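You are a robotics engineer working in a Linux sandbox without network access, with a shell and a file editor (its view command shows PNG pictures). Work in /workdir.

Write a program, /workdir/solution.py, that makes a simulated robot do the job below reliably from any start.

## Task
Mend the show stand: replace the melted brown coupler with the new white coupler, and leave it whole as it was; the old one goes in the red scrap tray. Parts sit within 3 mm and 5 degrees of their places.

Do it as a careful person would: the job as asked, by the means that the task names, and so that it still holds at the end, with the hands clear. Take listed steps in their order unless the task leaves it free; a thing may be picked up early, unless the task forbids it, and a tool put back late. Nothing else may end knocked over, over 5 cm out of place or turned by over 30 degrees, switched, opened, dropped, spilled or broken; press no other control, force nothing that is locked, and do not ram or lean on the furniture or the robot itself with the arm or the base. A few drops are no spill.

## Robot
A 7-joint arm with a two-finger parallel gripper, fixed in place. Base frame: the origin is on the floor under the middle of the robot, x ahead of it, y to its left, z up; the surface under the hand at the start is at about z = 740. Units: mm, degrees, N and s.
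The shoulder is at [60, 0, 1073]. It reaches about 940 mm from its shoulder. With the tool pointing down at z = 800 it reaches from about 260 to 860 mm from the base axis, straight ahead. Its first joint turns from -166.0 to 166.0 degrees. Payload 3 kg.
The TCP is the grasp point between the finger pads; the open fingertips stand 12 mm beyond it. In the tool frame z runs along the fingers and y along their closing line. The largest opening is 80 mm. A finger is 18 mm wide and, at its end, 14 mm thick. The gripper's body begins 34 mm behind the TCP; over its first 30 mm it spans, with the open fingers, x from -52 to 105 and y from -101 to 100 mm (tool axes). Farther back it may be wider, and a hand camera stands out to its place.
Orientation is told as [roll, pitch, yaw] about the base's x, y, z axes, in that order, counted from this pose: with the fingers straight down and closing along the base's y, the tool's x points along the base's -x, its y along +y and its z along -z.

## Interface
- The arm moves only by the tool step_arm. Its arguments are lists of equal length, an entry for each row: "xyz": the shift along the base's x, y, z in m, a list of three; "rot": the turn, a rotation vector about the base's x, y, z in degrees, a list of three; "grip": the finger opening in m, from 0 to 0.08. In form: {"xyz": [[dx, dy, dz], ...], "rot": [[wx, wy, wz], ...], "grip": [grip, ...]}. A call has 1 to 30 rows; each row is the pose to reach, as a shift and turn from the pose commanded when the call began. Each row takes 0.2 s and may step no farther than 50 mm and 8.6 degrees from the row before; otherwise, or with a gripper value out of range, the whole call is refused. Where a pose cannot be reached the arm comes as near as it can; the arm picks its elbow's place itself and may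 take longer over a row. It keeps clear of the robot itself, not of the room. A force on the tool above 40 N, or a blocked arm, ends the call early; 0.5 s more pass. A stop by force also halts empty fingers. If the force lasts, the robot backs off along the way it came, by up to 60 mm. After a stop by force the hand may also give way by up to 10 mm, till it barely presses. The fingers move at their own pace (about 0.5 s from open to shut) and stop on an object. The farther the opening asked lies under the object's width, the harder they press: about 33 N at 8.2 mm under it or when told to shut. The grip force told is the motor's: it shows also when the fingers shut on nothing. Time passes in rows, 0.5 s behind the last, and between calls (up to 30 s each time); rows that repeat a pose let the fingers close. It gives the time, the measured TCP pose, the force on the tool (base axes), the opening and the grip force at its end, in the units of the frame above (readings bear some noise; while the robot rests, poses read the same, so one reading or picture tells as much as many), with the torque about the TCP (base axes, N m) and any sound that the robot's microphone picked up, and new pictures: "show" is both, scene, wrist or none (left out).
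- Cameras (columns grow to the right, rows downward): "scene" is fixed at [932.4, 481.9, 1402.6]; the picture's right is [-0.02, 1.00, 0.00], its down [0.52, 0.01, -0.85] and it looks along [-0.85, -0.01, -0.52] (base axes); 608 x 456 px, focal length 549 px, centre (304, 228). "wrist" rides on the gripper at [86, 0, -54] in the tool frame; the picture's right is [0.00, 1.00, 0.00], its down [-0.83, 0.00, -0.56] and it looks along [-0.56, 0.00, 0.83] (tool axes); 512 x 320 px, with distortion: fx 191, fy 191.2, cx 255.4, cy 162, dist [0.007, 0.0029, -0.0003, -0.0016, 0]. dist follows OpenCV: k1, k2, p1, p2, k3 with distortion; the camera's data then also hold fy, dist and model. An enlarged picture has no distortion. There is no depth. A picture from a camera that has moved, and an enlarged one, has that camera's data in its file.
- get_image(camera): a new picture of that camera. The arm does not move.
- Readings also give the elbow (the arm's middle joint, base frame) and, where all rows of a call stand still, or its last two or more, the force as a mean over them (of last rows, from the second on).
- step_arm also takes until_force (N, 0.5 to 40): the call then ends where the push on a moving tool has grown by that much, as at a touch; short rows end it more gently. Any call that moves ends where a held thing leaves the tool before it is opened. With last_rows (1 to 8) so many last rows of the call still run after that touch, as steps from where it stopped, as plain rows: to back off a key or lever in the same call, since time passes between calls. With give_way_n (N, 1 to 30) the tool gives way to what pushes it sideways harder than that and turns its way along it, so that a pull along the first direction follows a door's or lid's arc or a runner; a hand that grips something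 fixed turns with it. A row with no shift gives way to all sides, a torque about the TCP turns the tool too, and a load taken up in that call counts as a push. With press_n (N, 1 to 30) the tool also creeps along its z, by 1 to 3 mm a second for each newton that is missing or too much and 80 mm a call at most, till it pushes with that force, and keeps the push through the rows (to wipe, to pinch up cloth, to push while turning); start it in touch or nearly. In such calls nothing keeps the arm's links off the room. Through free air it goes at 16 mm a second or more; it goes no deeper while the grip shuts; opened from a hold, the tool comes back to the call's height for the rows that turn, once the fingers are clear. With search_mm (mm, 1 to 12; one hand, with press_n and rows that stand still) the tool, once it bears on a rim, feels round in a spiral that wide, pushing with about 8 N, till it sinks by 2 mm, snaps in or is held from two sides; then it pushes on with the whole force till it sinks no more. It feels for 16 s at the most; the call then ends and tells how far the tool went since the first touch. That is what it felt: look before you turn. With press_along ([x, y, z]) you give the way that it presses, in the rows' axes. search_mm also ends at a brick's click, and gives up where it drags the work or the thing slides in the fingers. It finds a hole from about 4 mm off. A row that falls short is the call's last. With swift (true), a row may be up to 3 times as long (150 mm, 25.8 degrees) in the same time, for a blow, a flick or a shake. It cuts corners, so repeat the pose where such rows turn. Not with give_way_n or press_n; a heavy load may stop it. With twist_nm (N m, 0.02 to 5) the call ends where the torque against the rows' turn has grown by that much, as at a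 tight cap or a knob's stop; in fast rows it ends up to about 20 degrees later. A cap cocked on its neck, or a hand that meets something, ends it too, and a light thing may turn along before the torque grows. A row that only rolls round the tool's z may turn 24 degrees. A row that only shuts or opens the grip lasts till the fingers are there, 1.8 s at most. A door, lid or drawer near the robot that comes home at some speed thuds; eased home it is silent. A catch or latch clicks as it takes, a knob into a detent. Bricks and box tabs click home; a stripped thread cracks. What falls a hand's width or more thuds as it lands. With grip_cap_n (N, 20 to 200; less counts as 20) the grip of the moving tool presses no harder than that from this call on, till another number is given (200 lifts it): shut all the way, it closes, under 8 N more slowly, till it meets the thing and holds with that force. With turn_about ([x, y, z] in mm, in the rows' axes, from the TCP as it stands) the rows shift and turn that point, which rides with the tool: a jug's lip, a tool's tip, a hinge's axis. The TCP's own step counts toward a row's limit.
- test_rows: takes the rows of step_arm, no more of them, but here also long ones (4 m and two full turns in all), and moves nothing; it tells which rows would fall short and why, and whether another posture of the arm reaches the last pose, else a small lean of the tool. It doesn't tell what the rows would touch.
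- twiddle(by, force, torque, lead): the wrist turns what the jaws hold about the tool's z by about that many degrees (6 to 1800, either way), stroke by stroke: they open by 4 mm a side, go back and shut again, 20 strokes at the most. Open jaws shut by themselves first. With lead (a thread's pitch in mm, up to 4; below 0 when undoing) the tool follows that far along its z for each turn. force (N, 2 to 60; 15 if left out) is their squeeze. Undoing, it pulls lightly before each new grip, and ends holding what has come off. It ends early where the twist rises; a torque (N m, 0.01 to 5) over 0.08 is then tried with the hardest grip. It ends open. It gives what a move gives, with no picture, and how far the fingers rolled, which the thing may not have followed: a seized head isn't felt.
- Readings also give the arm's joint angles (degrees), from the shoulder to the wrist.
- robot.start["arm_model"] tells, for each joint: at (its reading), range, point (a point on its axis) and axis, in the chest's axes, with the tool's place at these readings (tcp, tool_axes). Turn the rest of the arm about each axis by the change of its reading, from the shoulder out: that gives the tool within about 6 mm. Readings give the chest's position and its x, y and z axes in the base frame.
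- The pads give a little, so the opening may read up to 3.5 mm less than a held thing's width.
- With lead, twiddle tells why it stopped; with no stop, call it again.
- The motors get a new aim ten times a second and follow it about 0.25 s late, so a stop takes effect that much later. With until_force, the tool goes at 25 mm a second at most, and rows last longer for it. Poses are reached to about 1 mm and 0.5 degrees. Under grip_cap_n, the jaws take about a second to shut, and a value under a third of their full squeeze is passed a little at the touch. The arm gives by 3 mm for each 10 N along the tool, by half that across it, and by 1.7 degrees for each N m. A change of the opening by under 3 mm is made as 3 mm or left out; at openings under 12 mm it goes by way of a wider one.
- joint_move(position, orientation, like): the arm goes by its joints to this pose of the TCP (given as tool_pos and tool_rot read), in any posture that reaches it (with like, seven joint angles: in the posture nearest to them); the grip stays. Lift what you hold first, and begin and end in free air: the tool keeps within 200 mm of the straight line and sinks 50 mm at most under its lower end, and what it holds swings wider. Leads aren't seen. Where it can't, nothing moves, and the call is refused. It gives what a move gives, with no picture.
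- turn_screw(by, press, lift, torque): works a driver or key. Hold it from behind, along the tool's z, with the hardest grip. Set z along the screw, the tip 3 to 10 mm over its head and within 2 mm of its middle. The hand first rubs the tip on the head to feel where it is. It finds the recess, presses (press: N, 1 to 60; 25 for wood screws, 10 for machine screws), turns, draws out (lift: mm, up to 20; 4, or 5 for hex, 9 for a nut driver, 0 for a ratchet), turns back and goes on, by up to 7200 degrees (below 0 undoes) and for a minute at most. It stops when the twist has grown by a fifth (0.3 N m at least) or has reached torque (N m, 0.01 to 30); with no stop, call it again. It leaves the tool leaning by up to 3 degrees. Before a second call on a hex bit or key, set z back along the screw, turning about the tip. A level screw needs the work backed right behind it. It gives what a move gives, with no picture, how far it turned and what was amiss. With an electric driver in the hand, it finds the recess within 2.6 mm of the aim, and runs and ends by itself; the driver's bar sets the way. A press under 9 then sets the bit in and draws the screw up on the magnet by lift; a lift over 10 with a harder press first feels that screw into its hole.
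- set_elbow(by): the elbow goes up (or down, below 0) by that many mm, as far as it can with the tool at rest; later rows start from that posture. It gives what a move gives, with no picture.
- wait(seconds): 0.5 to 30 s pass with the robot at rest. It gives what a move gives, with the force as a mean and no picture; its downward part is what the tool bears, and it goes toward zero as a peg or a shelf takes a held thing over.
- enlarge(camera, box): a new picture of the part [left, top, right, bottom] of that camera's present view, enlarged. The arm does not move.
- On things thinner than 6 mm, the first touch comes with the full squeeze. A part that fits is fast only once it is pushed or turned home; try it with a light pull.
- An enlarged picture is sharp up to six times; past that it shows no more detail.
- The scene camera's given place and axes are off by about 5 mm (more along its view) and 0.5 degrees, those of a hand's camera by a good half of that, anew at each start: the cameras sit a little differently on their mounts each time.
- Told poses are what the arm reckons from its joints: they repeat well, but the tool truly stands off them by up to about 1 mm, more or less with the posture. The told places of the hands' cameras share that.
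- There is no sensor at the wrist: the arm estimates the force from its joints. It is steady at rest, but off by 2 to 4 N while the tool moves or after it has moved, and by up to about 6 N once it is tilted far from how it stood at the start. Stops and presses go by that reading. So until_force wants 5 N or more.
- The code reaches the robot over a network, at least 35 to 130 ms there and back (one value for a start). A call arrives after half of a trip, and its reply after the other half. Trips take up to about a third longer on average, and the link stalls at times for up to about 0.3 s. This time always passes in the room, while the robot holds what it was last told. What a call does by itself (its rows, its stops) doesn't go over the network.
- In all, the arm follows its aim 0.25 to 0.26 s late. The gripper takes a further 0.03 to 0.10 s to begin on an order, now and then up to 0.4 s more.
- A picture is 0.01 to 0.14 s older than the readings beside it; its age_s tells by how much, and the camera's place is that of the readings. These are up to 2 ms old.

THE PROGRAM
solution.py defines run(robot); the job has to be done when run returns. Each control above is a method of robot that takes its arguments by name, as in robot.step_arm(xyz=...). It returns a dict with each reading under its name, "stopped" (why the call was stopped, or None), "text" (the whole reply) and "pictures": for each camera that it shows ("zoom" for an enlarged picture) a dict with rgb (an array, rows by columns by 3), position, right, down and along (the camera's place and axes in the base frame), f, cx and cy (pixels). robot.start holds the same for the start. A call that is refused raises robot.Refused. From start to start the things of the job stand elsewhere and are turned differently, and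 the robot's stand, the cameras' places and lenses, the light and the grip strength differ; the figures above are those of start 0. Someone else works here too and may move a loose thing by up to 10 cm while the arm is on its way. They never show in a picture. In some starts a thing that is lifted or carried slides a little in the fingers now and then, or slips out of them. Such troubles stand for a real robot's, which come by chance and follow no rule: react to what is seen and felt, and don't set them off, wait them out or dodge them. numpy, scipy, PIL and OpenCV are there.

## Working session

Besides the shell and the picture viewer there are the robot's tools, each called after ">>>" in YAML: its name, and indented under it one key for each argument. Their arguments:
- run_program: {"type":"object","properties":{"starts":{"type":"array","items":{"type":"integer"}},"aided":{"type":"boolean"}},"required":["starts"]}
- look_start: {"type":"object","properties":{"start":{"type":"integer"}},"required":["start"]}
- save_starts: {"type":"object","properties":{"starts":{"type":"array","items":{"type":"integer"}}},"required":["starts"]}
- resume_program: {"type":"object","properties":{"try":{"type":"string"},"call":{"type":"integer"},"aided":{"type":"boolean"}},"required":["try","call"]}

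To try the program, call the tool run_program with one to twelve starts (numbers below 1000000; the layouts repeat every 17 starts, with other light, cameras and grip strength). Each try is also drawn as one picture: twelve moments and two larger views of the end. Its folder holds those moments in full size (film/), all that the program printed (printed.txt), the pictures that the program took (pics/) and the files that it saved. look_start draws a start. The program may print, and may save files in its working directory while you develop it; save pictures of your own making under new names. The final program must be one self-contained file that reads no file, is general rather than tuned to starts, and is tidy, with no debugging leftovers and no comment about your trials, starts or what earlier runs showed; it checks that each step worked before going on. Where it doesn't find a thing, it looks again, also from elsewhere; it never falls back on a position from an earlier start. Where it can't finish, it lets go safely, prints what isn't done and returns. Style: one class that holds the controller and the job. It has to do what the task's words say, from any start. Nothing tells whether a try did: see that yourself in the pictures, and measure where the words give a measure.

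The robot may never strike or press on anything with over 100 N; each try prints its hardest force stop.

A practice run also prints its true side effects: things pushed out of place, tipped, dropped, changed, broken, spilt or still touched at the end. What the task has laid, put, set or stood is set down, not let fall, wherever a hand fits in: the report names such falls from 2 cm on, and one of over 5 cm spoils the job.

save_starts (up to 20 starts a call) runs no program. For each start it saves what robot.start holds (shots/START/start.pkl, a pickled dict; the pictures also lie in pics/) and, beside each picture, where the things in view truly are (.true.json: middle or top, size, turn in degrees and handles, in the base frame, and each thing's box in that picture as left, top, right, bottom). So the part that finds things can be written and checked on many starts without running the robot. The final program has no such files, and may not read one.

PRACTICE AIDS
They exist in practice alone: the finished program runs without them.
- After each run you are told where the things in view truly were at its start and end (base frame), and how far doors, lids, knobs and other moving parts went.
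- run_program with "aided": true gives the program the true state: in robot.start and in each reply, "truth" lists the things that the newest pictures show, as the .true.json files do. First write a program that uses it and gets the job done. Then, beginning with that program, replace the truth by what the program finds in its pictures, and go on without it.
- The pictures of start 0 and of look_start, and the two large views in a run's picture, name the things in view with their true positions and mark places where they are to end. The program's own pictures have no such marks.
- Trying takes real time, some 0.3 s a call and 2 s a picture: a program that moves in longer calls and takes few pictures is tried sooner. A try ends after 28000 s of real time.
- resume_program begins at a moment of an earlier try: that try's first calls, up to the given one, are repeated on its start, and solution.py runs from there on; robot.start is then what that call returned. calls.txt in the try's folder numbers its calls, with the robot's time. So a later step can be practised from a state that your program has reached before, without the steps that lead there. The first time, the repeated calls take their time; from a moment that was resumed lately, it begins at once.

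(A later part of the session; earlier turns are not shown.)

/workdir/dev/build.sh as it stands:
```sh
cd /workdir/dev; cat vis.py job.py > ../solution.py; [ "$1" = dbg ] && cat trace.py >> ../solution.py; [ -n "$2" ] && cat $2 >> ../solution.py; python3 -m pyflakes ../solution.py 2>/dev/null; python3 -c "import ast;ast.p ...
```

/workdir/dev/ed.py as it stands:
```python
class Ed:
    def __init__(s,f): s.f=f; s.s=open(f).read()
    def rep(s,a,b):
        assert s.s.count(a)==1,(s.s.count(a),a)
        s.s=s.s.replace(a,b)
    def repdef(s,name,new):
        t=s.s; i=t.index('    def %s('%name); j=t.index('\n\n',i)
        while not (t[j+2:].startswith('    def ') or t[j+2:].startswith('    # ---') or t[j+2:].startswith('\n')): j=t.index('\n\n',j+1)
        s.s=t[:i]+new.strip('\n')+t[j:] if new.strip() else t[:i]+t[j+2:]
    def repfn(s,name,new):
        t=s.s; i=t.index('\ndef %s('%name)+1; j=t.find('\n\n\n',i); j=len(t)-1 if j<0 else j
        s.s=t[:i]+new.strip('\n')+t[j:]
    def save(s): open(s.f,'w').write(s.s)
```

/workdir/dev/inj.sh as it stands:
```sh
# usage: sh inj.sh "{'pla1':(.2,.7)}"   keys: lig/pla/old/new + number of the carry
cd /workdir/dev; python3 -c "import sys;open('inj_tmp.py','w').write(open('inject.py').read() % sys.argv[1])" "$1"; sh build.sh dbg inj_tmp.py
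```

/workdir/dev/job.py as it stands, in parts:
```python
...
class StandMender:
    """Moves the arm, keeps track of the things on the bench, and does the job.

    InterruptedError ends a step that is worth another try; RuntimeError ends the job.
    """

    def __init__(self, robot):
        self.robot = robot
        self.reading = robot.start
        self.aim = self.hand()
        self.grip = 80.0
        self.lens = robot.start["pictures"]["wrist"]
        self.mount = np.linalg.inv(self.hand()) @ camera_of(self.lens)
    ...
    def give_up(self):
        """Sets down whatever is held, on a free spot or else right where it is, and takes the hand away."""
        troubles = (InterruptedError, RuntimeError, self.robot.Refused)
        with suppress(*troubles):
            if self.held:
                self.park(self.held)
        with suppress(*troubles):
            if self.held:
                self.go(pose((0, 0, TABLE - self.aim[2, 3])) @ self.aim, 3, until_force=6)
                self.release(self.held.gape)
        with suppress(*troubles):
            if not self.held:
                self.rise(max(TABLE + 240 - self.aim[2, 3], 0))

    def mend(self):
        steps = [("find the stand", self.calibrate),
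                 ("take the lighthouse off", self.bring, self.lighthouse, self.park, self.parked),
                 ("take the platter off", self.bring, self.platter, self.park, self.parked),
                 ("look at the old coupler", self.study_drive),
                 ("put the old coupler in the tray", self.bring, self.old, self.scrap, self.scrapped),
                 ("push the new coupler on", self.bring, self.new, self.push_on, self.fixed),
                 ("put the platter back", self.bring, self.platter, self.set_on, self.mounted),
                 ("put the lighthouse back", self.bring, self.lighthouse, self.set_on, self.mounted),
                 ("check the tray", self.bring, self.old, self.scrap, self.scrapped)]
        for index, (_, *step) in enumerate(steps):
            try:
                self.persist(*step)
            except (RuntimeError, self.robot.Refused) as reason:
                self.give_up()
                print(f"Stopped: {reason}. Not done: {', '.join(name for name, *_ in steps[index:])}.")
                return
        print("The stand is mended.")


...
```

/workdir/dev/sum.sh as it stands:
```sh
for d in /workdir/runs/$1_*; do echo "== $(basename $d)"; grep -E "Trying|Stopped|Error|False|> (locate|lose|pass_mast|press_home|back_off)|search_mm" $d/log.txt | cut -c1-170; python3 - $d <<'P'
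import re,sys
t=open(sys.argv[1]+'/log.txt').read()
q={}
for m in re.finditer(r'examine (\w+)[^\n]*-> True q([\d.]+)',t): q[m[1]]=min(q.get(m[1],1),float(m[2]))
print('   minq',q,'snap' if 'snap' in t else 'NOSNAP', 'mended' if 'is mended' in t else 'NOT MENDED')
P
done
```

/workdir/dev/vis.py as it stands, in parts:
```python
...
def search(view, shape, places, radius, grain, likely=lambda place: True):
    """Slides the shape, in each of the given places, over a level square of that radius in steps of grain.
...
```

```bash
cd /workdir/dev; cp job.py job_051.py; grep -B3 -A3 "passed its" ../runs/051_start294/log.txt | cut -c1-200; sh sum.sh 051 | grep -v -E "press_home|^==|minq" ; sed -n '/bring platter/,$p' ../runs/051_start293/log.txt | tail -62 | cut -c1-170
```

```text
     follow {'until_force': 9} [-64.5 510.2 766.5 y93 t0.1] F[-0.1, -1.3, 0.3] op69.9 g0.1 t183.7  
     #45 examine platter -> True q0.79 [-64.6 510.1 740.1 y93 t0.1]
184 > take platter
     follow {} [-64.6 510.2 766.5 y93 t0.1] F[1.6, -0.8, 2.4] op39.9 g42.1 t184.8 stopped in row 1: the force on the tool passed its limit at  
     #46 examine platter -> True q0.89 [-65.1 510.7 754.2 y93 t0.1] inhand [-0.0 0.4 -26.2 y0 t0.3] op39.9
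188 > offer [10.3 690.0 796.0 y93 t0.0] 
     roomiest [10.7 690.0 822.2 y93 t0.0]
0 > pass_mast 
196 > lose 
Trying again: the platter slipped out of the fingers
198 > back_off 
     follow {'press_n': 10, 'search_mm': 3} [160.4 689.1 801.3 y94 t0.5] F[1.2, 1.3, 1.1] op26.8 g38.3 t154.2 stopped in row 5: it sank and bears again, or is held from t
     #34 examine new coupler -> False q0.01 [303.0 678.8 740.0 y38 t0.0]
141 > back_off 
0 > pass_mast 
     #34 examine new coupler -> False q0.13 [134.5 496.9 740.0 y113 t0.0]
156 > back_off 
     follow {'press_n': 10, 'search_mm': 3} [10.6 690.5 801.4 y101 t0.4] F[0.7, -0.3, 1.4] op26.6 g42.1 t154.6 stopped in row 5: it sank and bears again, or is held from 
     follow {'press_n': 10, 'search_mm': 3} [210.4 589.4 801.8 y130 t0.9] F[-0.5, 1.3, -0.5] op26.8 g28.0 t159.6 stopped in row 5: it sank and bears again, or is held fro
     follow {'press_n': 10, 'search_mm': 3} [210.4 590.1 801.2 y79 t0.2] F[-0.3, -0.7, 1.1] op26.6 g33.9 t147.3 stopped in row 5: it sank and bears again, or is held from
170 > offer [160.8 591.0 786.0 y-0 t0.0] 
     roomiest [160.9 590.5 801.9 y114 t19.9]
     #39 examine new coupler -> True q0.65 [160.2 592.1 810.1 y2 t0.2] hue -0.24 -0.23 -0.17 inhand [-4.3 -0.3 -15.4 y-113 t19.9] op26.7
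174 > lower [160.8 591.0 786.0 y-0 t0.0] 
     follow {'until_force': 6} [161.3 590.1 803.8 y112 t19.7] F[0.8, -0.1, 0.5] op26.7 g37.1 t178.6 stopped in row 8: the force on the tool changed by as much a 
179 > release 
     #40 examine new coupler -> True q0.59 [160.9 590.9 787.9 y-0 t0.3]
182 > press_home new coupler
     follow {'until_force': 34} [161.1 591.1 815.2 y112 t0.4] F[-0.2, -0.3, 2.6] op0.0 g27.5 t189.9 stopped in row 22: the force on the tool changed by as much  snap
     #41 examine new coupler -> True q0.67 [160.6 591.3 786.0 y-0 t0.3]
193 > bring platter 
193 > survey platter
     #42 examine lighthouse -> True q0.81 [-18.3 664.5 739.3 y35 t0.5]
     #43 examine platter -> True q0.88 [284.8 440.7 739.5 y80 t0.2]
     #44 examine old coupler -> True q0.76 [408.2 545.8 743.6 y51 t0.3]
     #45 examine scrap tray -> True q0.95 [410.3 547.9 740.0 y70 t0.0]
199 > chart 
     joints [87.1, 12.7, -7.6, 98.1, 1.9, 94.4, -0.7]
199 > pick platter
     roomiest [284.8 440.6 765.5 y80 t0.0]
     #46 examine platter -> True q0.88 [286.0 440.9 739.5 y80 t0.2]
     follow {'until_force': 9} [286.2 441.2 765.8 y80 t0.3] F[-1.0, -1.0, 0.4] op69.9 g0.1 t206.6  
     #47 examine platter -> True q0.89 [286.5 441.1 739.3 y80 t0.3]
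207 > take platter
     #48 examine platter -> True q0.86 [286.0 440.7 753.1 y80 t0.4] inhand [-0.0 -0.2 -26.6 y0 t0.2] op39.1
210 > offer [160.8 591.0 796.0 y80 t0.0] 
     roomiest [160.7 591.0 822.6 y80 t0.0]
     #49 examine platter -> True q0.85 [160.5 590.4 819.7 y80 t0.4] inhand [-0.3 0.0 -26.6 y0 t0.2] op39.1
216 > lower [160.8 591.0 796.0 y80 t0.0] 
     follow {'until_force': 6} [160.7 592.4 822.4 y80 t0.2] F[-1.2, -0.2, 0.3] op39.1 g36.7 t220.1 stopped in row 10: the force on the tool changed by as much  
     #50 examine platter -> True q0.89 [160.8 592.0 795.8 y80 t0.4] inhand [-0.4 -0.3 -26.6 y0 t0.2] op39.1
220 > release 
     #51 examine platter -> True q0.90 [162.3 591.2 795.8 y80 t0.4]
223 > bring lighthouse 
223 > survey lighthouse
     #52 examine lighthouse -> True q0.82 [-18.3 664.3 739.3 y35 t0.5]
     #53 examine old coupler -> True q0.79 [408.2 545.5 743.6 y51 t0.3]
     #54 examine scrap tray -> True q0.95 [410.4 547.6 740.0 y70 t0.0]
229 > chart 
     joints [87.9, 12.6, -8.4, 98.2, 1.7, 94.4, -0.5]
229 > pick lighthouse
     roomiest [-18.6 663.8 797.3 y35 t0.0]
     #55 examine lighthouse -> True q0.79 [-17.3 665.3 739.3 y35 t0.5]
     follow {'until_force': 9} [-17.8 664.7 797.0 y35 t0.3] F[0.1, 0.3, 0.2] op55.1 g0.1 t237.6  
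     #56 examine lighthouse -> True q0.71 [-17.2 665.2 740.3 y35 t1.3]
238 > take lighthouse
     #57 examine lighthouse -> True q0.73 [-17.2 664.7 754.2 y35 t1.3] inhand [0.8 -0.3 -56.9 y0 t1.6] op21.5
241 > offer [162.3 591.2 822.0 y80 t0.0] 
     roomiest [161.9 590.5 878.9 y80 t0.0]
     #58 examine lighthouse -> True q0.76 [162.1 591.3 845.3 y79 t1.3] inhand [0.7 0.2 -57.4 y0 t1.3] op21.5
247 > lower [162.3 591.2 822.0 y80 t0.0] 
     follow {'until_force': 6} [162.6 590.5 879.3 y79 t0.2] F[-0.4, 0.8, -1.7] op21.5 g36.9 t251.6 stopped in row 11: the force on the tool changed by as much  
     #59 examine lighthouse -> True q0.72 [162.8 591.6 821.9 y79 t1.3] inhand [1.1 -0.2 -57.4 y0 t1.3] op21.5
252 > release 
     #60 examine lighthouse -> True q0.81 [162.4 590.7 821.3 y79 t0.2]
257 > bring old coupler 
257 > survey old coupler
     #61 examine old coupler -> True q0.81 [408.3 545.6 743.6 y51 t0.3]
     #62 examine scrap tray -> True q0.96 [410.5 547.7 740.0 y70 t0.0]
262 > chart 
     joints [85.9, 12.7, -6.1, 98.3, 1.2, 94.3, -0.3]
The stand is mended.
```

```bash
cd /workdir; awk '$2>178 && $2<190' runs/051_start294/calls.txt; cat > solution.py <<'P'
import numpy as np, re
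def run(robot):
    rng=np.random.default_rng(1)
    home=np.array(robot.start['tool_pos']); r=robot.start
    res={}
    for k in range(120):
        mode=('fast','stepped','two')[k%3]
        d=home+np.r_[rng.uniform(-1.2,1.2,2),rng.uniform(-.5,.5)]-np.array(r['tool_pos'])
        r=robot.step_arm(xyz=[(d/1000).tolist()]*2,rot=[[0,0,0]]*2,grip=[.07]*2)
        z=[0,0,0]
        if mode=='two': r=robot.step_arm(xyz=[z],rot=[z],grip=[.046])
        g=[0] if mode!='stepped' else [.06,.052,.048,.044,.040,.036,0,0]
        r=robot.step_arm(xyz=[z]*len(g),rot=[z]*len(g),grip=g)
        m=re.search(r'at (\d+) N',r['stopped'] or '')
        res.setdefault(mode,[]).append(int(m[1]) if m else 0)
        r=robot.step_arm(xyz=[z],rot=[z],grip=[.07])
    for m,v in res.items(): print(m,len(v),[x for x in v if x])
P
```

```text
151 180.2 s step_arm
152 180.3 s enlarge
153 183.7 s step_arm
154 183.8 s enlarge
155 184.8 s step_arm
156 186.2 s step_arm
157 188.2 s step_arm
158 188.3 s enlarge
159 188.4 s test_rows
```

>>> resume_program:
  try: "051_start294"
  call: 154

```text
start 294: the program ran to its end; ended at 667 s after 400 calls; force stops 1, the hardest at 40 N; side effects: none; picture: runs/052_start294/film.png
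truly, at the start (base frame, mm): new white coupler middle [155.0, 561.0, 747.0], turned -128.0 degrees; teal platter middle [10.0, 690.0, 814.0], turned 0.0 degrees; model lighthouse middle [10.0, 690.0, 866.0], turned 0.0 degrees; scrap tray top [230.0, 667.0, 744.0], turned 151.0 degrees
truly, at the end (base frame, mm): new white coupler middle [10.0, 690.0, 794.0], turned -120.0 degrees; teal platter middle [-63.0, 504.0, 757.0], turned -8.0 degrees; model lighthouse middle [-180.0, 645.0, 784.0], turned 45.0 degrees; melted brown coupler middle [229.0, 668.0, 751.0], turned -18.0 degrees; scrap tray top [230.0, 668.0, 744.0], turned 151.0 degrees; red scrap tray middle [230.0, 668.0, 755.0], turned 151.0 degrees; black plug middle [364.0, 633.0, 746.0], turned 0.0 degrees
fast 40 []
stepped 40 [40]
two 40 []
```

```bash
cd /workdir/dev; sh build.sh dbg
```

```text
1193 ../solution.py
```

>>> run_program:
  starts: [299,300,301,302,303,304,305,306,307,308,309,310]

```text
start 299: the program ran to its end; ended at 244 s after 199 calls; force stops 0; side effects: none; picture: runs/053_start299/film.png
truly, at the start (base frame, mm): new white coupler middle [325.0, 595.0, 747.0], turned -147.0 degrees; teal platter middle [160.0, 590.0, 814.0], turned 0.0 degrees; model lighthouse middle [160.0, 590.0, 866.0], turned 0.0 degrees; scrap tray top [311.0, 446.0, 744.0], turned -91.0 degrees
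truly, at the end (base frame, mm): teal platter middle [160.0, 591.0, 814.0], turned 1.0 degrees; model lighthouse middle [160.0, 590.0, 866.0], turned 0.0 degrees; melted brown coupler middle [313.0, 446.0, 751.0], turned 68.0 degrees; scrap tray top [311.0, 446.0, 744.0], turned -91.0 degrees; red scrap tray middle [311.0, 446.0, 755.0], turned -91.0 degrees; show stand leaflet middle [163.0, 846.0, 873.0], turned 0.0 degrees
The stand is mended.

start 300: the program ran to its end; ended at 231 s after 199 calls; force stops 0; side effects: none; picture: runs/053_start300/film.png
truly, at the start (base frame, mm): new white coupler middle [311.0, 438.0, 747.0], turned -75.0 degrees; teal platter middle [160.0, 640.0, 814.0], turned 0.0 degrees; model lighthouse middle [160.0, 640.0, 866.0], turned 0.0 degrees; scrap tray top [372.0, 648.0, 744.0], turned -82.0 degrees
truly, at the end (base frame, mm): teal platter middle [160.0, 640.0, 814.0], turned 3.0 degrees; model lighthouse middle [160.0, 640.0, 866.0], turned 0.0 degrees; melted brown coupler middle [372.0, 651.0, 751.0], turned -42.0 degrees; scrap tray top [373.0, 649.0, 744.0], turned -82.0 degrees; red scrap tray middle [373.0, 649.0, 755.0], turned -82.0 degrees; show stand leaflet middle [194.0, 919.0, 873.0], turned -11.0 degrees
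The stand is mended.

start 301: the program ran to its end; ended at 233 s after 199 calls; force stops 0; side effects: none; picture: runs/053_start301/film.png
truly, at the start (base frame, mm): new white coupler middle [184.0, 479.0, 747.0], turned 40.0 degrees; teal platter middle [110.0, 640.0, 814.0], turned 0.0 degrees; model lighthouse middle [110.0, 640.0, 866.0], turned 0.0 degrees; scrap tray top [339.0, 617.0, 744.0], turned -59.0 degrees
truly, at the end (base frame, mm): teal platter middle [110.0, 640.0, 814.0], turned 0.0 degrees; model lighthouse middle [110.0, 640.0, 866.0], turned 0.0 degrees; melted brown coupler middle [341.0, 617.0, 751.0], turned -7.0 degrees; scrap tray top [339.0, 618.0, 744.0], turned -59.0 degrees; red scrap tray middle [339.0, 618.0, 755.0], turned -59.0 degrees; show stand leaflet middle [190.0, 900.0, 873.0], turned -9.0 degrees
The stand is mended.

start 302: the program ran to its end; ended at 234 s after 199 calls; force stops 0; side effects: none; picture: runs/053_start302/film.png
truly, at the start (base frame, mm): new white coupler middle [289.0, 728.0, 747.0], turned -15.0 degrees; teal platter middle [160.0, 690.0, 814.0], turned 0.0 degrees; model lighthouse middle [160.0, 690.0, 866.0], turned 0.0 degrees; scrap tray top [411.0, 631.0, 744.0], turned 132.0 degrees
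truly, at the end (base frame, mm): teal platter middle [159.0, 690.0, 814.0], turned 1.0 degrees; model lighthouse middle [159.0, 690.0, 866.0], turned 0.0 degrees; melted brown coupler middle [411.0, 632.0, 751.0], turned -10.0 degrees; scrap tray top [411.0, 632.0, 744.0], turned 132.0 degrees; show stand leaflet middle [177.0, 922.0, 873.0], turned 1.0 degrees; red scrap tray middle [411.0, 632.0, 755.0], turned 132.0 degrees
The stand is mended.

start 303: the program ran to its end; ended at 243 s after 205 calls; force stops 1, the hardest at 40 N; side effects: none; picture: runs/053_start303/film.png
truly, at the start (base frame, mm): new white coupler middle [148.0, 521.0, 747.0], turned -10.0 degrees; teal platter middle [60.0, 690.0, 814.0], turned 0.0 degrees; model lighthouse middle [60.0, 690.0, 866.0], turned 0.0 degrees; scrap tray top [312.0, 587.0, 744.0], turned -104.0 degrees
truly, at the end (base frame, mm): teal platter middle [61.0, 690.0, 814.0], turned 0.0 degrees; model lighthouse middle [61.0, 690.0, 866.0], turned 0.0 degrees; melted brown coupler middle [315.0, 588.0, 751.0], turned 45.0 degrees; scrap tray top [312.0, 587.0, 744.0], turned -104.0 degrees; show stand leaflet middle [90.0, 953.0, 873.0], turned -1.0 degrees; red scrap tray middle [312.0, 587.0, 755.0], turned -104.0 degrees
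The stand is mended.

start 304: the program ran to its end; ended at 235 s after 199 calls; force stops 0; side effects: none; picture: runs/053_start304/film.png
truly, at the start (base frame, mm): new white coupler middle [183.0, 419.0, 747.0], turned -50.0 degrees; teal platter middle [10.0, 590.0, 814.0], turned 0.0 degrees; model lighthouse middle [10.0, 590.0, 866.0], turned 0.0 degrees; scrap tray top [195.0, 612.0, 744.0], turned 0.0 degrees
truly, at the end (base frame, mm): teal platter middle [10.0, 590.0, 814.0], turned 0.0 degrees; model lighthouse middle [10.0, 590.0, 866.0], turned 0.0 degrees; melted brown coupler middle [195.0, 612.0, 751.0], turned 27.0 degrees; scrap tray top [195.0, 612.0, 744.0], turned 0.0 degrees; red scrap tray middle [195.0, 612.0, 755.0], turned 0.0 degrees; show stand leaflet middle [107.0, 815.0, 873.0], turned 10.0 degrees
The stand is mended.

start 305: the program ran to its end; ended at 233 s after 199 calls; force stops 0; side effects: none; picture: runs/053_start305/film.png
truly, at the start (base frame, mm): new white coupler middle [228.0, 526.0, 747.0], turned -94.0 degrees; teal platter middle [110.0, 590.0, 814.0], turned 0.0 degrees; model lighthouse middle [110.0, 590.0, 866.0], turned 0.0 degrees; scrap tray top [295.0, 612.0, 744.0], turned 0.0 degrees
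truly, at the end (base frame, mm): teal platter middle [110.0, 590.0, 814.0], turned 0.0 degrees; model lighthouse middle [110.0, 591.0, 866.0], turned 0.0 degrees; melted brown coupler middle [294.0, 613.0, 751.0], turned 4.0 degrees; scrap tray top [295.0, 612.0, 744.0], turned 0.0 degrees; red scrap tray middle [295.0, 612.0, 755.0], turned 0.0 degrees; show stand leaflet middle [153.0, 861.0, 873.0], turned -15.0 degrees
The stand is mended.

start 306: the program ran to its end; ended at 229 s after 199 calls; force stops 0; side effects: none; picture: runs/053_start306/film.png
truly, at the start (base frame, mm): new white coupler middle [242.0, 380.0, 747.0], turned 79.0 degrees; teal platter middle [110.0, 590.0, 814.0], turned 0.0 degrees; model lighthouse middle [110.0, 590.0, 866.0], turned 0.0 degrees; scrap tray top [328.0, 573.0, 744.0], turned -99.0 degrees
truly, at the end (base frame, mm): teal platter middle [110.0, 590.0, 814.0], turned 0.0 degrees; model lighthouse middle [110.0, 590.0, 866.0], turned 0.0 degrees; melted brown coupler middle [331.0, 573.0, 751.0], turned 56.0 degrees; scrap tray top [328.0, 573.0, 744.0], turned -99.0 degrees; red scrap tray middle [328.0, 573.0, 755.0], turned -99.0 degrees; show stand leaflet middle [138.0, 866.0, 873.0], turned 15.0 degrees
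The stand is mended.

start 307: the program ran to its end; ended at 252 s after 221 calls; force stops 0; side effects: none; picture: runs/053_start307/film.png
truly, at the start (base frame, mm): new white coupler middle [307.0, 577.0, 747.0], turned 119.0 degrees; teal platter middle [160.0, 640.0, 814.0], turned 0.0 degrees; model lighthouse middle [160.0, 640.0, 866.0], turned 0.0 degrees; scrap tray top [306.0, 676.0, 744.0], turned -88.0 degrees
truly, at the end (base frame, mm): teal platter middle [161.0, 640.0, 814.0], turned 2.0 degrees; model lighthouse middle [161.0, 640.0, 866.0], turned 0.0 degrees; melted brown coupler middle [302.0, 681.0, 751.0], turned -49.0 degrees; scrap tray top [306.0, 677.0, 744.0], turned -88.0 degrees; red scrap tray middle [306.0, 677.0, 755.0], turned -88.0 degrees; show stand leaflet middle [184.0, 884.0, 873.0], turned 10.0 degrees
Trying again: the platter slipped out of the fingers
The stand is mended.

start 308: the program ran to its end; ended at 229 s after 204 calls; force stops 0; side effects: none; picture: runs/053_start308/film.png
truly, at the start (base frame, mm): new white coupler middle [269.0, 576.0, 747.0], turned -133.0 degrees; teal platter middle [160.0, 690.0, 814.0], turned 0.0 degrees; model lighthouse middle [160.0, 690.0, 866.0], turned 0.0 degrees; scrap tray top [345.0, 712.0, 744.0], turned 0.0 degrees
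truly, at the end (base frame, mm): teal platter middle [160.0, 690.0, 814.0], turned 0.0 degrees; model lighthouse middle [160.0, 690.0, 866.0], turned 0.0 degrees; melted brown coupler middle [345.0, 714.0, 751.0], turned -9.0 degrees; scrap tray top [345.0, 712.0, 744.0], turned 0.0 degrees; red scrap tray middle [345.0, 712.0, 755.0], turned 0.0 degrees; show stand leaflet middle [215.0, 971.0, 873.0], turned -13.0 degrees
The stand is mended.

start 309: the program ran to its end; ended at 247 s after 209 calls; force stops 1, the hardest at 44 N; side effects: none; picture: runs/053_start309/film.png
truly, at the start (base frame, mm): new white coupler middle [304.0, 678.0, 747.0], turned -82.0 degrees; teal platter middle [110.0, 640.0, 814.0], turned 0.0 degrees; model lighthouse middle [110.0, 640.0, 866.0], turned 0.0 degrees; scrap tray top [272.0, 477.0, 744.0], turned 157.0 degrees
truly, at the end (base frame, mm): teal platter middle [110.0, 640.0, 814.0], turned 1.0 degrees; model lighthouse middle [110.0, 640.0, 866.0], turned 0.0 degrees; melted brown coupler middle [273.0, 476.0, 751.0], turned 11.0 degrees; scrap tray top [272.0, 477.0, 744.0], turned 157.0 degrees; red scrap tray middle [272.0, 477.0, 755.0], turned 157.0 degrees; show stand leaflet middle [162.0, 895.0, 873.0], turned 16.0 degrees
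The stand is mended.

start 310: the program ran to its end; ended at 228 s after 200 calls; force stops 1, the hardest at 40 N; side effects: none; picture: runs/053_start310/film.png
truly, at the start (base frame, mm): new white coupler middle [138.0, 487.0, 747.0], turned -90.0 degrees; teal platter middle [160.0, 590.0, 814.0], turned 0.0 degrees; model lighthouse middle [160.0, 590.0, 866.0], turned 0.0 degrees; scrap tray top [410.0, 547.0, 744.0], turned 70.0 degrees
truly, at the end (base frame, mm): teal platter middle [161.0, 590.0, 814.0], turned 0.0 degrees; model lighthouse middle [160.0, 591.0, 866.0], turned -1.0 degrees; melted brown coupler middle [414.0, 546.0, 751.0], turned 38.0 degrees; scrap tray top [410.0, 548.0, 744.0], turned 70.0 degrees; show stand leaflet middle [265.0, 840.0, 873.0], turned 9.0 degrees; red scrap tray middle [410.0, 548.0, 755.0], turned 70.0 degrees
The stand is mended.
```

>>> run_program:
  starts: [311,312,313,314,315,316,317,318,319,320,321,322]

```text
start 311: the program ran to its end; ended at 233 s after 199 calls; force stops 0; side effects: none; picture: runs/054_start311/film.png
truly, at the start (base frame, mm): new white coupler middle [155.0, 561.0, 747.0], turned -128.0 degrees; teal platter middle [10.0, 690.0, 814.0], turned 0.0 degrees; model lighthouse middle [10.0, 690.0, 866.0], turned 0.0 degrees; scrap tray top [230.0, 667.0, 744.0], turned 151.0 degrees
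truly, at the end (base frame, mm): teal platter middle [11.0, 690.0, 814.0], turned 0.0 degrees; model lighthouse middle [11.0, 690.0, 866.0], turned 0.0 degrees; melted brown coupler middle [228.0, 668.0, 751.0], turned -18.0 degrees; scrap tray top [230.0, 667.0, 744.0], turned 151.0 degrees; red scrap tray middle [230.0, 667.0, 755.0], turned 151.0 degrees; show stand leaflet middle [97.0, 948.0, 873.0], turned 2.0 degrees
The stand is mended.

start 312: the program ran to its end; ended at 240 s after 199 calls; force stops 0; side effects: none; picture: runs/054_start312/film.png
truly, at the start (base frame, mm): new white coupler middle [731.0, 358.0, 747.0], turned 142.0 degrees; teal platter middle [601.0, 445.0, 814.0], turned -45.0 degrees; model lighthouse middle [601.0, 445.0, 866.0], turned -45.0 degrees; scrap tray top [709.0, 197.0, 744.0], turned 72.0 degrees
truly, at the end (base frame, mm): teal platter middle [602.0, 446.0, 814.0], turned -45.0 degrees; model lighthouse middle [602.0, 446.0, 866.0], turned -44.0 degrees; melted brown coupler middle [709.0, 195.0, 751.0], turned -73.0 degrees; scrap tray top [709.0, 197.0, 744.0], turned 72.0 degrees; red scrap tray middle [709.0, 197.0, 755.0], turned 72.0 degrees; show stand leaflet middle [818.0, 645.0, 873.0], turned -44.0 degrees
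The stand is mended.

start 313: the program ran to its end; ended at 237 s after 211 calls; force stops 0; side effects: none; picture: runs/054_start313/film.png
truly, at the start (base frame, mm): new white coupler middle [320.0, 605.0, 747.0], turned 180.0 degrees; teal platter middle [60.0, 690.0, 814.0], turned 0.0 degrees; model lighthouse middle [60.0, 690.0, 866.0], turned 0.0 degrees; scrap tray top [245.0, 712.0, 744.0], turned 0.0 degrees
truly, at the end (base frame, mm): teal platter middle [60.0, 690.0, 814.0], turned 0.0 degrees; model lighthouse middle [60.0, 690.0, 866.0], turned -13.0 degrees; melted brown coupler middle [241.0, 705.0, 751.0], turned 0.0 degrees; scrap tray top [245.0, 712.0, 744.0], turned 0.0 degrees; red scrap tray middle [245.0, 712.0, 755.0], turned 0.0 degrees; show stand leaflet middle [147.0, 928.0, 873.0], turned -14.0 degrees
The stand is mended.

start 314: the program ran to its end; ended at 233 s after 204 calls; force stops 0; side effects: none; picture: runs/054_start314/film.png
truly, at the start (base frame, mm): new white coupler middle [329.0, 508.0, 747.0], turned 124.0 degrees; teal platter middle [210.0, 590.0, 814.0], turned 0.0 degrees; model lighthouse middle [210.0, 590.0, 866.0], turned 0.0 degrees; scrap tray top [451.0, 507.0, 744.0], turned -94.0 degrees
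truly, at the end (base frame, mm): teal platter middle [210.0, 590.0, 814.0], turned 0.0 degrees; model lighthouse middle [210.0, 590.0, 866.0], turned -4.0 degrees; melted brown coupler middle [449.0, 508.0, 751.0], turned -49.0 degrees; scrap tray top [451.0, 507.0, 744.0], turned -94.0 degrees; red scrap tray middle [451.0, 507.0, 755.0], turned -94.0 degrees; show stand leaflet middle [272.0, 863.0, 873.0], turned 6.0 degrees
The stand is mended.

start 315: the program ran to its end; ended at 234 s after 201 calls; force stops 0; side effects: none; picture: runs/054_start315/film.png
truly, at the start (base frame, mm): new white coupler middle [351.0, 667.0, 747.0], turned -123.0 degrees; teal platter middle [210.0, 590.0, 814.0], turned 0.0 degrees; model lighthouse middle [210.0, 590.0, 866.0], turned 0.0 degrees; scrap tray top [462.0, 496.0, 744.0], turned -46.0 degrees; red scrap tray middle [462.0, 496.0, 755.0], turned -46.0 degrees
truly, at the end (base frame, mm): teal platter middle [210.0, 590.0, 814.0], turned 0.0 degrees; model lighthouse middle [210.0, 590.0, 866.0], turned -3.0 degrees; melted brown coupler middle [463.0, 495.0, 751.0], turned -1.0 degrees; scrap tray top [462.0, 496.0, 744.0], turned -46.0 degrees; show stand leaflet middle [297.0, 829.0, 873.0], turned 2.0 degrees; red scrap tray middle [462.0, 496.0, 755.0], turned -46.0 degrees
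The stand is mended.

start 316: the program ran to its end; ended at 229 s after 199 calls; force stops 0; side effects: none; picture: runs/054_start316/film.png
truly, at the start (base frame, mm): new white coupler middle [325.0, 595.0, 747.0], turned -147.0 degrees; teal platter middle [160.0, 590.0, 814.0], turned 0.0 degrees; model lighthouse middle [160.0, 590.0, 866.0], turned 0.0 degrees; scrap tray top [311.0, 446.0, 744.0], turned -91.0 degrees
truly, at the end (base frame, mm): teal platter middle [160.0, 591.0, 814.0], turned 0.0 degrees; model lighthouse middle [160.0, 591.0, 866.0], turned 0.0 degrees; melted brown coupler middle [309.0, 448.0, 751.0], turned -50.0 degrees; scrap tray top [311.0, 446.0, 744.0], turned -91.0 degrees; red scrap tray middle [311.0, 446.0, 755.0], turned -91.0 degrees; show stand leaflet middle [163.0, 846.0, 873.0], turned 0.0 degrees
The stand is mended.

start 317: the program ran to its end; ended at 232 s after 201 calls; force stops 0; side effects: none; picture: runs/054_start317/film.png
truly, at the start (base frame, mm): new white coupler middle [311.0, 438.0, 747.0], turned -75.0 degrees; teal platter middle [160.0, 640.0, 814.0], turned 0.0 degrees; model lighthouse middle [160.0, 640.0, 866.0], turned 0.0 degrees; scrap tray top [372.0, 648.0, 744.0], turned -82.0 degrees
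truly, at the end (base frame, mm): teal platter middle [160.0, 640.0, 814.0], turned 0.0 degrees; model lighthouse middle [160.0, 640.0, 866.0], turned 0.0 degrees; melted brown coupler middle [372.0, 648.0, 751.0], turned -45.0 degrees; scrap tray top [372.0, 648.0, 744.0], turned -82.0 degrees; red scrap tray middle [372.0, 648.0, 755.0], turned -82.0 degrees; show stand leaflet middle [194.0, 919.0, 873.0], turned -11.0 degrees
The stand is mended.

start 318: the program ran to its end; ended at 236 s after 204 calls; force stops 0; side effects: none; picture: runs/054_start318/film.png
truly, at the start (base frame, mm): new white coupler middle [184.0, 479.0, 747.0], turned 40.0 degrees; teal platter middle [110.0, 640.0, 814.0], turned 0.0 degrees; model lighthouse middle [110.0, 640.0, 866.0], turned 0.0 degrees; scrap tray top [339.0, 617.0, 744.0], turned -59.0 degrees
truly, at the end (base frame, mm): teal platter middle [110.0, 640.0, 814.0], turned 1.0 degrees; model lighthouse middle [110.0, 640.0, 866.0], turned 0.0 degrees; melted brown coupler middle [339.0, 617.0, 751.0], turned -24.0 degrees; scrap tray top [339.0, 617.0, 744.0], turned -59.0 degrees; red scrap tray middle [339.0, 617.0, 755.0], turned -59.0 degrees; show stand leaflet middle [190.0, 900.0, 873.0], turned -9.0 degrees
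The stand is mended.

start 319: the program ran to its end; ended at 226 s after 199 calls; force stops 0; side effects: none; picture: runs/054_start319/film.png
truly, at the start (base frame, mm): new white coupler middle [289.0, 728.0, 747.0], turned -15.0 degrees; teal platter middle [160.0, 690.0, 814.0], turned 0.0 degrees; model lighthouse middle [160.0, 690.0, 866.0], turned 0.0 degrees; scrap tray top [411.0, 631.0, 744.0], turned 132.0 degrees
truly, at the end (base frame, mm): teal platter middle [160.0, 691.0, 814.0], turned 0.0 degrees; model lighthouse middle [161.0, 691.0, 866.0], turned 0.0 degrees; melted brown coupler middle [413.0, 631.0, 751.0], turned -9.0 degrees; scrap tray top [411.0, 631.0, 744.0], turned 132.0 degrees; show stand leaflet middle [177.0, 922.0, 873.0], turned 1.0 degrees; red scrap tray middle [411.0, 631.0, 755.0], turned 132.0 degrees
The stand is mended.

start 320: the program ran to its end; ended at 241 s after 205 calls; force stops 0; side effects: none; picture: runs/054_start320/film.png
truly, at the start (base frame, mm): new white coupler middle [148.0, 521.0, 747.0], turned -10.0 degrees; teal platter middle [60.0, 690.0, 814.0], turned 0.0 degrees; model lighthouse middle [60.0, 690.0, 866.0], turned 0.0 degrees; scrap tray top [312.0, 587.0, 744.0], turned -104.0 degrees
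truly, at the end (base frame, mm): teal platter middle [60.0, 690.0, 814.0], turned -1.0 degrees; model lighthouse middle [61.0, 690.0, 866.0], turned 3.0 degrees; melted brown coupler middle [313.0, 587.0, 751.0], turned 46.0 degrees; scrap tray top [312.0, 587.0, 744.0], turned -104.0 degrees; show stand leaflet middle [90.0, 953.0, 873.0], turned -1.0 degrees; red scrap tray middle [312.0, 587.0, 755.0], turned -104.0 degrees
The stand is mended.

start 321: the program ran to its end; ended at 232 s after 201 calls; force stops 0; side effects: none; picture: runs/054_start321/film.png
truly, at the start (base frame, mm): new white coupler middle [183.0, 419.0, 747.0], turned -50.0 degrees; teal platter middle [10.0, 590.0, 814.0], turned 0.0 degrees; model lighthouse middle [10.0, 590.0, 866.0], turned 0.0 degrees; scrap tray top [195.0, 612.0, 744.0], turned 0.0 degrees
truly, at the end (base frame, mm): teal platter middle [10.0, 590.0, 814.0], turned 0.0 degrees; model lighthouse middle [10.0, 590.0, 866.0], turned -2.0 degrees; melted brown coupler middle [202.0, 617.0, 751.0], turned -6.0 degrees; scrap tray top [195.0, 612.0, 744.0], turned 0.0 degrees; red scrap tray middle [195.0, 612.0, 755.0], turned 0.0 degrees; show stand leaflet middle [107.0, 815.0, 873.0], turned 10.0 degrees
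The stand is mended.

start 322: the program ran to its end; ended at 228 s after 199 calls; force stops 0; side effects: none; picture: runs/054_start322/film.png
truly, at the start (base frame, mm): new white coupler middle [228.0, 526.0, 747.0], turned -94.0 degrees; teal platter middle [110.0, 590.0, 814.0], turned 0.0 degrees; model lighthouse middle [110.0, 590.0, 866.0], turned 0.0 degrees; scrap tray top [295.0, 612.0, 744.0], turned 0.0 degrees
truly, at the end (base frame, mm): teal platter middle [109.0, 590.0, 814.0], turned 0.0 degrees; model lighthouse middle [109.0, 590.0, 866.0], turned 0.0 degrees; melted brown coupler middle [296.0, 611.0, 751.0], turned 6.0 degrees; scrap tray top [295.0, 612.0, 744.0], turned 0.0 degrees; red scrap tray middle [295.0, 612.0, 755.0], turned 0.0 degrees; show stand leaflet middle [153.0, 861.0, 873.0], turned -15.0 degrees
The stand is mended.
```

```bash
cd /workdir/dev; grep -B2 "passed its" ../runs/05[34]*/log.txt | cut -c9-190; grep -E "lighthouse|> (offer|release)" ../runs/054_start313/log.txt | cut -c1-150 | grep -v "platter\|coupler" | head -50
```

```text
053_start303/log.txt-     #47 examine platter -> True q0.84 [-13.3 510.6 740.3 y90 t0.3]
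053_start303/log.txt-187 > take platter
053_start303/log.txt:     follow {} [-13.2 510.2 766.0 y90 t0.1] F[0.9, 1.0, -0.4] op40.0 g32.8 t188.2 stopped in row 1: the force on the tool passed its limit at  

053_start309/log.txt-     #45 examine platter -> True q0.91 [35.4 461.1 739.6 y86 t0.2]
053_start309/log.txt-193 > take platter
053_start309/log.txt:     follow {} [35.1 460.9 765.9 y85 t0.1] F[-1.2, 0.2, -1.0] op41.7 g6.9 t194.3 stopped in row 1: the force on the tool passed its limit at  

053_start310/log.txt-     #13 examine platter -> True q0.90 [159.8 589.7 796.0 y78 t0.0]
053_start310/log.txt-67 > take platter
053_start310/log.txt:     follow {} [159.5 589.7 822.0 y78 t0.1] F[0.1, -0.3, 1.4] op38.8 g32.6 t68.0 stopped in row 1: the force on the tool passed its limit at  
22 > bring lighthouse 
22 > survey lighthouse
     #0 examine lighthouse -> True q0.81 [61.5 690.3 822.0 y91 t0.0]
29 > pick lighthouse
     #3 examine lighthouse -> True q0.80 [61.0 690.0 822.0 y91 t0.0]
     #4 examine lighthouse -> True q0.72 [60.9 690.3 822.2 y91 t0.6]
36 > take lighthouse
     #5 examine lighthouse -> True q0.73 [61.4 690.2 843.8 y91 t0.6] inhand [0.3 -0.4 -57.4 y0 t0.8] op21.1
40 > offer [-129.1 645.5 740.0 y91 t0.0] 
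     #6 examine lighthouse -> True q0.74 [-129.6 646.1 758.0 y120 t2.2] inhand [0.9 -0.1 -59.6 y0 t2.2] op20.6
49 > release 
     #7 examine lighthouse -> True q0.78 [-129.2 645.6 739.3 y120 t0.2]
     #8 examine lighthouse -> True q0.82 [-128.7 645.8 739.3 y120 t0.2]
71 > offer [-14.1 510.5 740.0 y91 t0.0] 
79 > release 
     #18 examine lighthouse -> True q0.79 [-129.0 645.7 739.3 y120 t0.2]
102 > offer [246.2 713.1 749.3 y88 t2.3] 
116 > release 
     #29 examine lighthouse -> True q0.81 [-128.8 645.9 739.3 y120 t0.2]
     #34 examine lighthouse -> True q0.78 [-129.0 645.7 739.3 y120 t0.2]
141 > offer [60.9 690.5 786.0 y-1 t0.0] 
156 > release 
     #45 examine lighthouse -> True q0.81 [-128.8 646.0 739.3 y120 t0.2]
187 > offer [60.9 690.5 796.0 y91 t0.0] 
197 > release 
200 > bring lighthouse 
200 > survey lighthouse
     #55 examine lighthouse -> True q0.81 [-128.7 646.0 739.3 y120 t0.2]
205 > pick lighthouse
     #58 examine lighthouse -> True q0.83 [-129.0 645.4 739.3 y120 t0.2]
     #59 examine lighthouse -> True q0.72 [-129.0 645.4 739.3 y120 t0.2]
212 > take lighthouse
     #60 examine lighthouse -> True q0.70 [-128.7 645.3 753.1 y120 t0.3] inhand [0.5 -0.2 -57.9 y30 t0.3] op21.1
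216 > offer [61.0 690.8 822.0 y91 t0.0] 
     #61 examine lighthouse -> True q0.76 [61.0 690.9 846.7 y91 t1.2] inhand [1.0 -0.2 -57.5 y30 t1.4] op21.1
     #62 examine lighthouse -> True q0.75 [60.4 690.9 822.4 y91 t1.2] inhand [1.0 -0.2 -57.5 y30 t1.4] op21.1
226 > release 
     #63 examine lighthouse -> True q0.78 [60.3 691.4 822.4 y91 t1.2]
```

```bash
cd /workdir/runs; python3 - <<'P'
import re,glob
err={251:7,255:3,260:-6,269:2,271:5,272:1,279:3,286:4,298:-3,313:-13,314:-4,315:-3,320:3,321:-2,296:1,312:1,264:-1,280:-1,293:-1,310:-1}
for f in sorted(glob.glob('04[256]_*/log.txt')+glob.glob('05[134]_*/log.txt')):
    n=int(f.split('start')[1].split('/')[0]); t=open(f).read()
    ms=re.findall(r'examine lighthouse -> True q\S+ \[\S+ \S+ \S+ y(\S+) t\S+\] inhand \[\S+ \S+ (\S+) y(\S+) t(\S+)\] op(\S+)',t)
    if len(ms)<5: continue
    y=[int(m[0]) for m in ms]; z=[float(m[1]) for m in ms]
    tw=(y[1]-y[0], y[3]-y[2]); sl=(round(z[1]-z[0],1), round(z[3]-z[2],1))
    if n in err or abs(tw[0])>20: print(n, 'err',err.get(n,0),'twist',tw,'slide',sl,'z',z[:4])
P
```

```text
251 err 7 twist (-15, 15) slide (0.0, -1.2) z [-58.3, -58.3, -57.6, -58.8]
252 err 0 twist (30, -30) slide (0.5, 0.0) z [-57.9, -57.4, -56.4, -56.4]
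255 err 3 twist (0, 0) slide (-2.1, 0.0) z [-57.0, -59.1, -57.8, -57.8]
259 err 0 twist (-46, 45) slide (-0.1, 0.0) z [-57.2, -57.3, -56.9, -56.9]
260 err -6 twist (44, -44) slide (-0.1, -2.9) z [-56.3, -56.4, -56.5, -59.4]
262 err 0 twist (30, -30) slide (0.0, 0.0) z [-57.0, -57.0, -57.2, -57.2]
264 err -1 twist (-44, 44) slide (0.0, 0.0) z [-58.3, -58.3, -57.2, -57.2]
265 err 0 twist (-45, 45) slide (0.0, 0.4) z [-58.0, -58.0, -57.7, -57.3]
266 err 0 twist (-45, 45) slide (0.0, 0.0) z [-56.9, -56.9, -57.8, -57.8]
269 err 2 twist (31, -30) slide (0.0, -1.5) z [-57.9, -57.9, -58.1, -59.6]
271 err 5 twist (0, 0) slide (-0.3, 0.0) z [-58.7, -59.0, -57.3, -57.3]
272 err 1 twist (0, 0) slide (0.0, 0.0) z [-56.1, -56.1, -58.1, -58.1]
276 err 0 twist (-45, 46) slide (0.0, 0.0) z [-58.1, -58.1, -56.9, -56.9]
277 err 0 twist (45, -44) slide (0.0, 0.0) z [-56.7, -56.7, -56.0, -56.0]
279 err 3 twist (30, -30) slide (0.0, 0.0) z [-57.0, -57.0, -58.6, -58.6]
280 err -1 twist (-45, 45) slide (0.0, 0.0) z [-57.2, -57.2, -58.0, -58.0]
281 err 0 twist (-45, 45) slide (0.0, 0.8) z [-58.1, -58.1, -58.2, -57.4]
282 err 0 twist (-45, 45) slide (0.0, 0.0) z [-56.1, -56.1, -57.7, -57.7]
283 err 0 twist (-45, 45) slide (-0.6, 0.0) z [-56.4, -57.0, -57.5, -57.5]
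286 err 4 twist (30, -30) slide (0.0, -1.5) z [-57.1, -57.1, -58.2, -59.7]
289 err 0 twist (-45, 45) slide (0.0, 0.0) z [-56.2, -56.2, -56.3, -56.3]
293 err -1 twist (-45, 44) slide (-1.3, -0.5) z [-61.5, -62.8, -56.9, -57.4]
294 err 0 twist (46, -45) slide (0.0, 0.0) z [-58.3, -58.3, -57.2, -57.2]
296 err 1 twist (30, -29) slide (-0.1, 0.0) z [-57.2, -57.3, -57.3, -57.3]
297 err 0 twist (-45, 45) slide (0.0, 1.7) z [-56.4, -56.4, -58.1, -56.4]
298 err -3 twist (-44, 44) slide (0.0, 0.0) z [-57.9, -57.9, -59.0, -59.0]
299 err 0 twist (-45, 45) slide (0.0, 0.0) z [-58.1, -58.1, -56.6, -56.6]
300 err 0 twist (-45, 45) slide (0.0, 0.1) z [-56.3, -56.3, -56.5, -56.4]
303 err 0 twist (30, -30) slide (0.0, 0.5) z [-56.7, -56.7, -56.7, -56.2]
310 err -1 twist (-45, 45) slide (0.0, 0.0) z [-56.4, -56.4, -56.5, -56.5]
311 err 0 twist (45, -45) slide (-0.6, 0.1) z [-56.5, -57.1, -57.5, -57.4]
312 err 1 twist (0, 0) slide (0.0, -0.1) z [-56.7, -56.7, -56.8, -56.9]
313 err -13 twist (29, -29) slide (-2.2, 0.4) z [-57.4, -59.6, -57.9, -57.5]
314 err -4 twist (-44, 45) slide (0.5, 0.0) z [-56.4, -55.9, -59.0, -59.0]
315 err -3 twist (-45, 45) slide (0.0, -1.4) z [-56.8, -56.8, -58.0, -59.4]
316 err 0 twist (-45, 45) slide (0.0, 0.0) z [-56.3, -56.3, -58.0, -58.0]
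317 err 0 twist (-45, 45) slide (0.0, 0.0) z [-57.9, -57.9, -57.7, -57.7]
320 err 3 twist (30, -30) slide (0.0, 0.0) z [-57.8, -57.8, -58.2, -58.2]
321 err -2 twist (0, 0) slide (0.0, -1.6) z [-57.0, -57.0, -58.1, -59.7]
```

```bash
cd /workdir/runs; python3 - <<'P'
import re,glob,math
tot=0
for f in sorted(glob.glob('03[4]_*/log.txt')+glob.glob('04[2356]_*/log.txt')+glob.glob('05[134]_*/log.txt')):
    tot+=1
    pos={}; ctx=''; held=None; step=''; dirty=set()
    for line in open(f):
        m=re.match(r'(\d+) > (\w+) ?([a-z ]*)',line)
        if m:
            if m[2] in('survey','pick','offer','release'): ctx=m[2]+' '+m[3].strip()
            if m[2]=='bring': step=m[3].strip()
            if m[2]=='take': held=m[3].strip(); pos.pop(held,None)
            continue
        m=re.search(r'examine ([a-z ]+?) (?:\[.*?\] )?-> True q\S+ \[(\S+) (\S+) (\S+) y(\S+)',line)
        if m and 'inhand' not in line:
            n=m[1]; p=(float(m[2]),float(m[3]))
            if n in pos and math.dist(p,pos[n])>6: print(f.split('/')[0],n,'moved',round(math.dist(p,pos[n])),'| seen in',ctx,'| step',step)
            pos[n]=p
print(tot)
P
```

```text
034_start219 new coupler moved 90 | seen in pick new coupler | step new coupler
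034_start220 new coupler moved 65 | seen in pick new coupler | step new coupler
034_start221 platter moved 32 | seen in pick platter | step platter
034_start221 old coupler moved 31 | seen in pick old coupler | step old coupler
034_start223 platter moved 95 | seen in pick platter | step platter
034_start225 new coupler moved 98 | seen in pick new coupler | step new coupler
045_start268 new coupler moved 51 | seen in pick new coupler | step new coupler
046_start279 new coupler moved 91 | seen in pick new coupler | step new coupler
046_start281 platter moved 63 | seen in pick platter | step platter
051_start292 new coupler moved 77 | seen in pick new coupler | step new coupler
051_start293 new coupler moved 51 | seen in pick new coupler | step new coupler
053_start303 new coupler moved 80 | seen in pick new coupler | step new coupler
053_start308 new coupler moved 78 | seen in pick new coupler | step new coupler
054_start314 new coupler moved 73 | seen in pick new coupler | step new coupler
054_start318 platter moved 84 | seen in pick platter | step platter
054_start320 platter moved 89 | seen in pick platter | step platter
86
```

```bash
cd /workdir/dev; python3 - <<'P'
from ed import Ed
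e=Ed('job.py')
e.rep('''    InterruptedError ends a step that is worth another try; RuntimeError ends the job.
''','''    InterruptedError ends a step that is worth another try; any other error ends the job safely.
''')
e.rep('''        troubles = (InterruptedError, RuntimeError, self.robot.Refused)
''','')
e.s=e.s.replace('suppress(*troubles)','suppress(Exception)')
e.rep("except (RuntimeError, self.robot.Refused) as reason:","except Exception as reason:")
e.save()
P
python3 -m pyflakes --version; sh build.sh; python3 - <<'P'
import ast,re
s=open('/workdir/solution.py').read(); t=ast.parse(s)
names=[n.name for n in ast.walk(t) if isinstance(n,ast.FunctionDef)]+[x.id for n in t.body if isinstance(n,ast.Assign) for x in ast.walk(n.targets[0]) if isinstance(x,ast.Name)]+[a.asname or a.name for n in t.body if isinstance(n,(ast.Import,ast.ImportFrom)) for a in n.names]+list(set(re.findall(r'self\.(\w+)',s)))
print([n for n in names if len(re.findall(r'\b%s\b'%n,s))<2])
for f in ast.walk(t):
    if isinstance(f,ast.FunctionDef):
        st={x.id for x in ast.walk(f) if isinstance(x,ast.Name) and isinstance(x.ctx,ast.Store)}|{a.arg for a in f.args.args}
        ld={x.id for x in ast.walk(f) if isinstance(x,ast.Name) and isinstance(x.ctx,ast.Load)}
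        if st-ld-{'_','self'}: print(f.name, st-ld)
print(max(map(len,s.splitlines())), re.findall(r'open\(|truth|pickle|print\(.*',s))
P
sh inj.sh "{'old1':(.05,.9),'new1':(.2,1),'pla1':(.05,.9),'pla3':(.3,1)}"
```

```text
1135 ../solution.py
['__init__']
scrap {'part', '_'}
120 ['print(f"Trying again: {mishap}")', 'print(f"Stopped: {reason}. Not done: {\', \'.join(name for name, *_ in steps[index:])}.")', 'print("The stand is mended.")']
1218 ../solution.py
python3.13: No module named pyflakes
```

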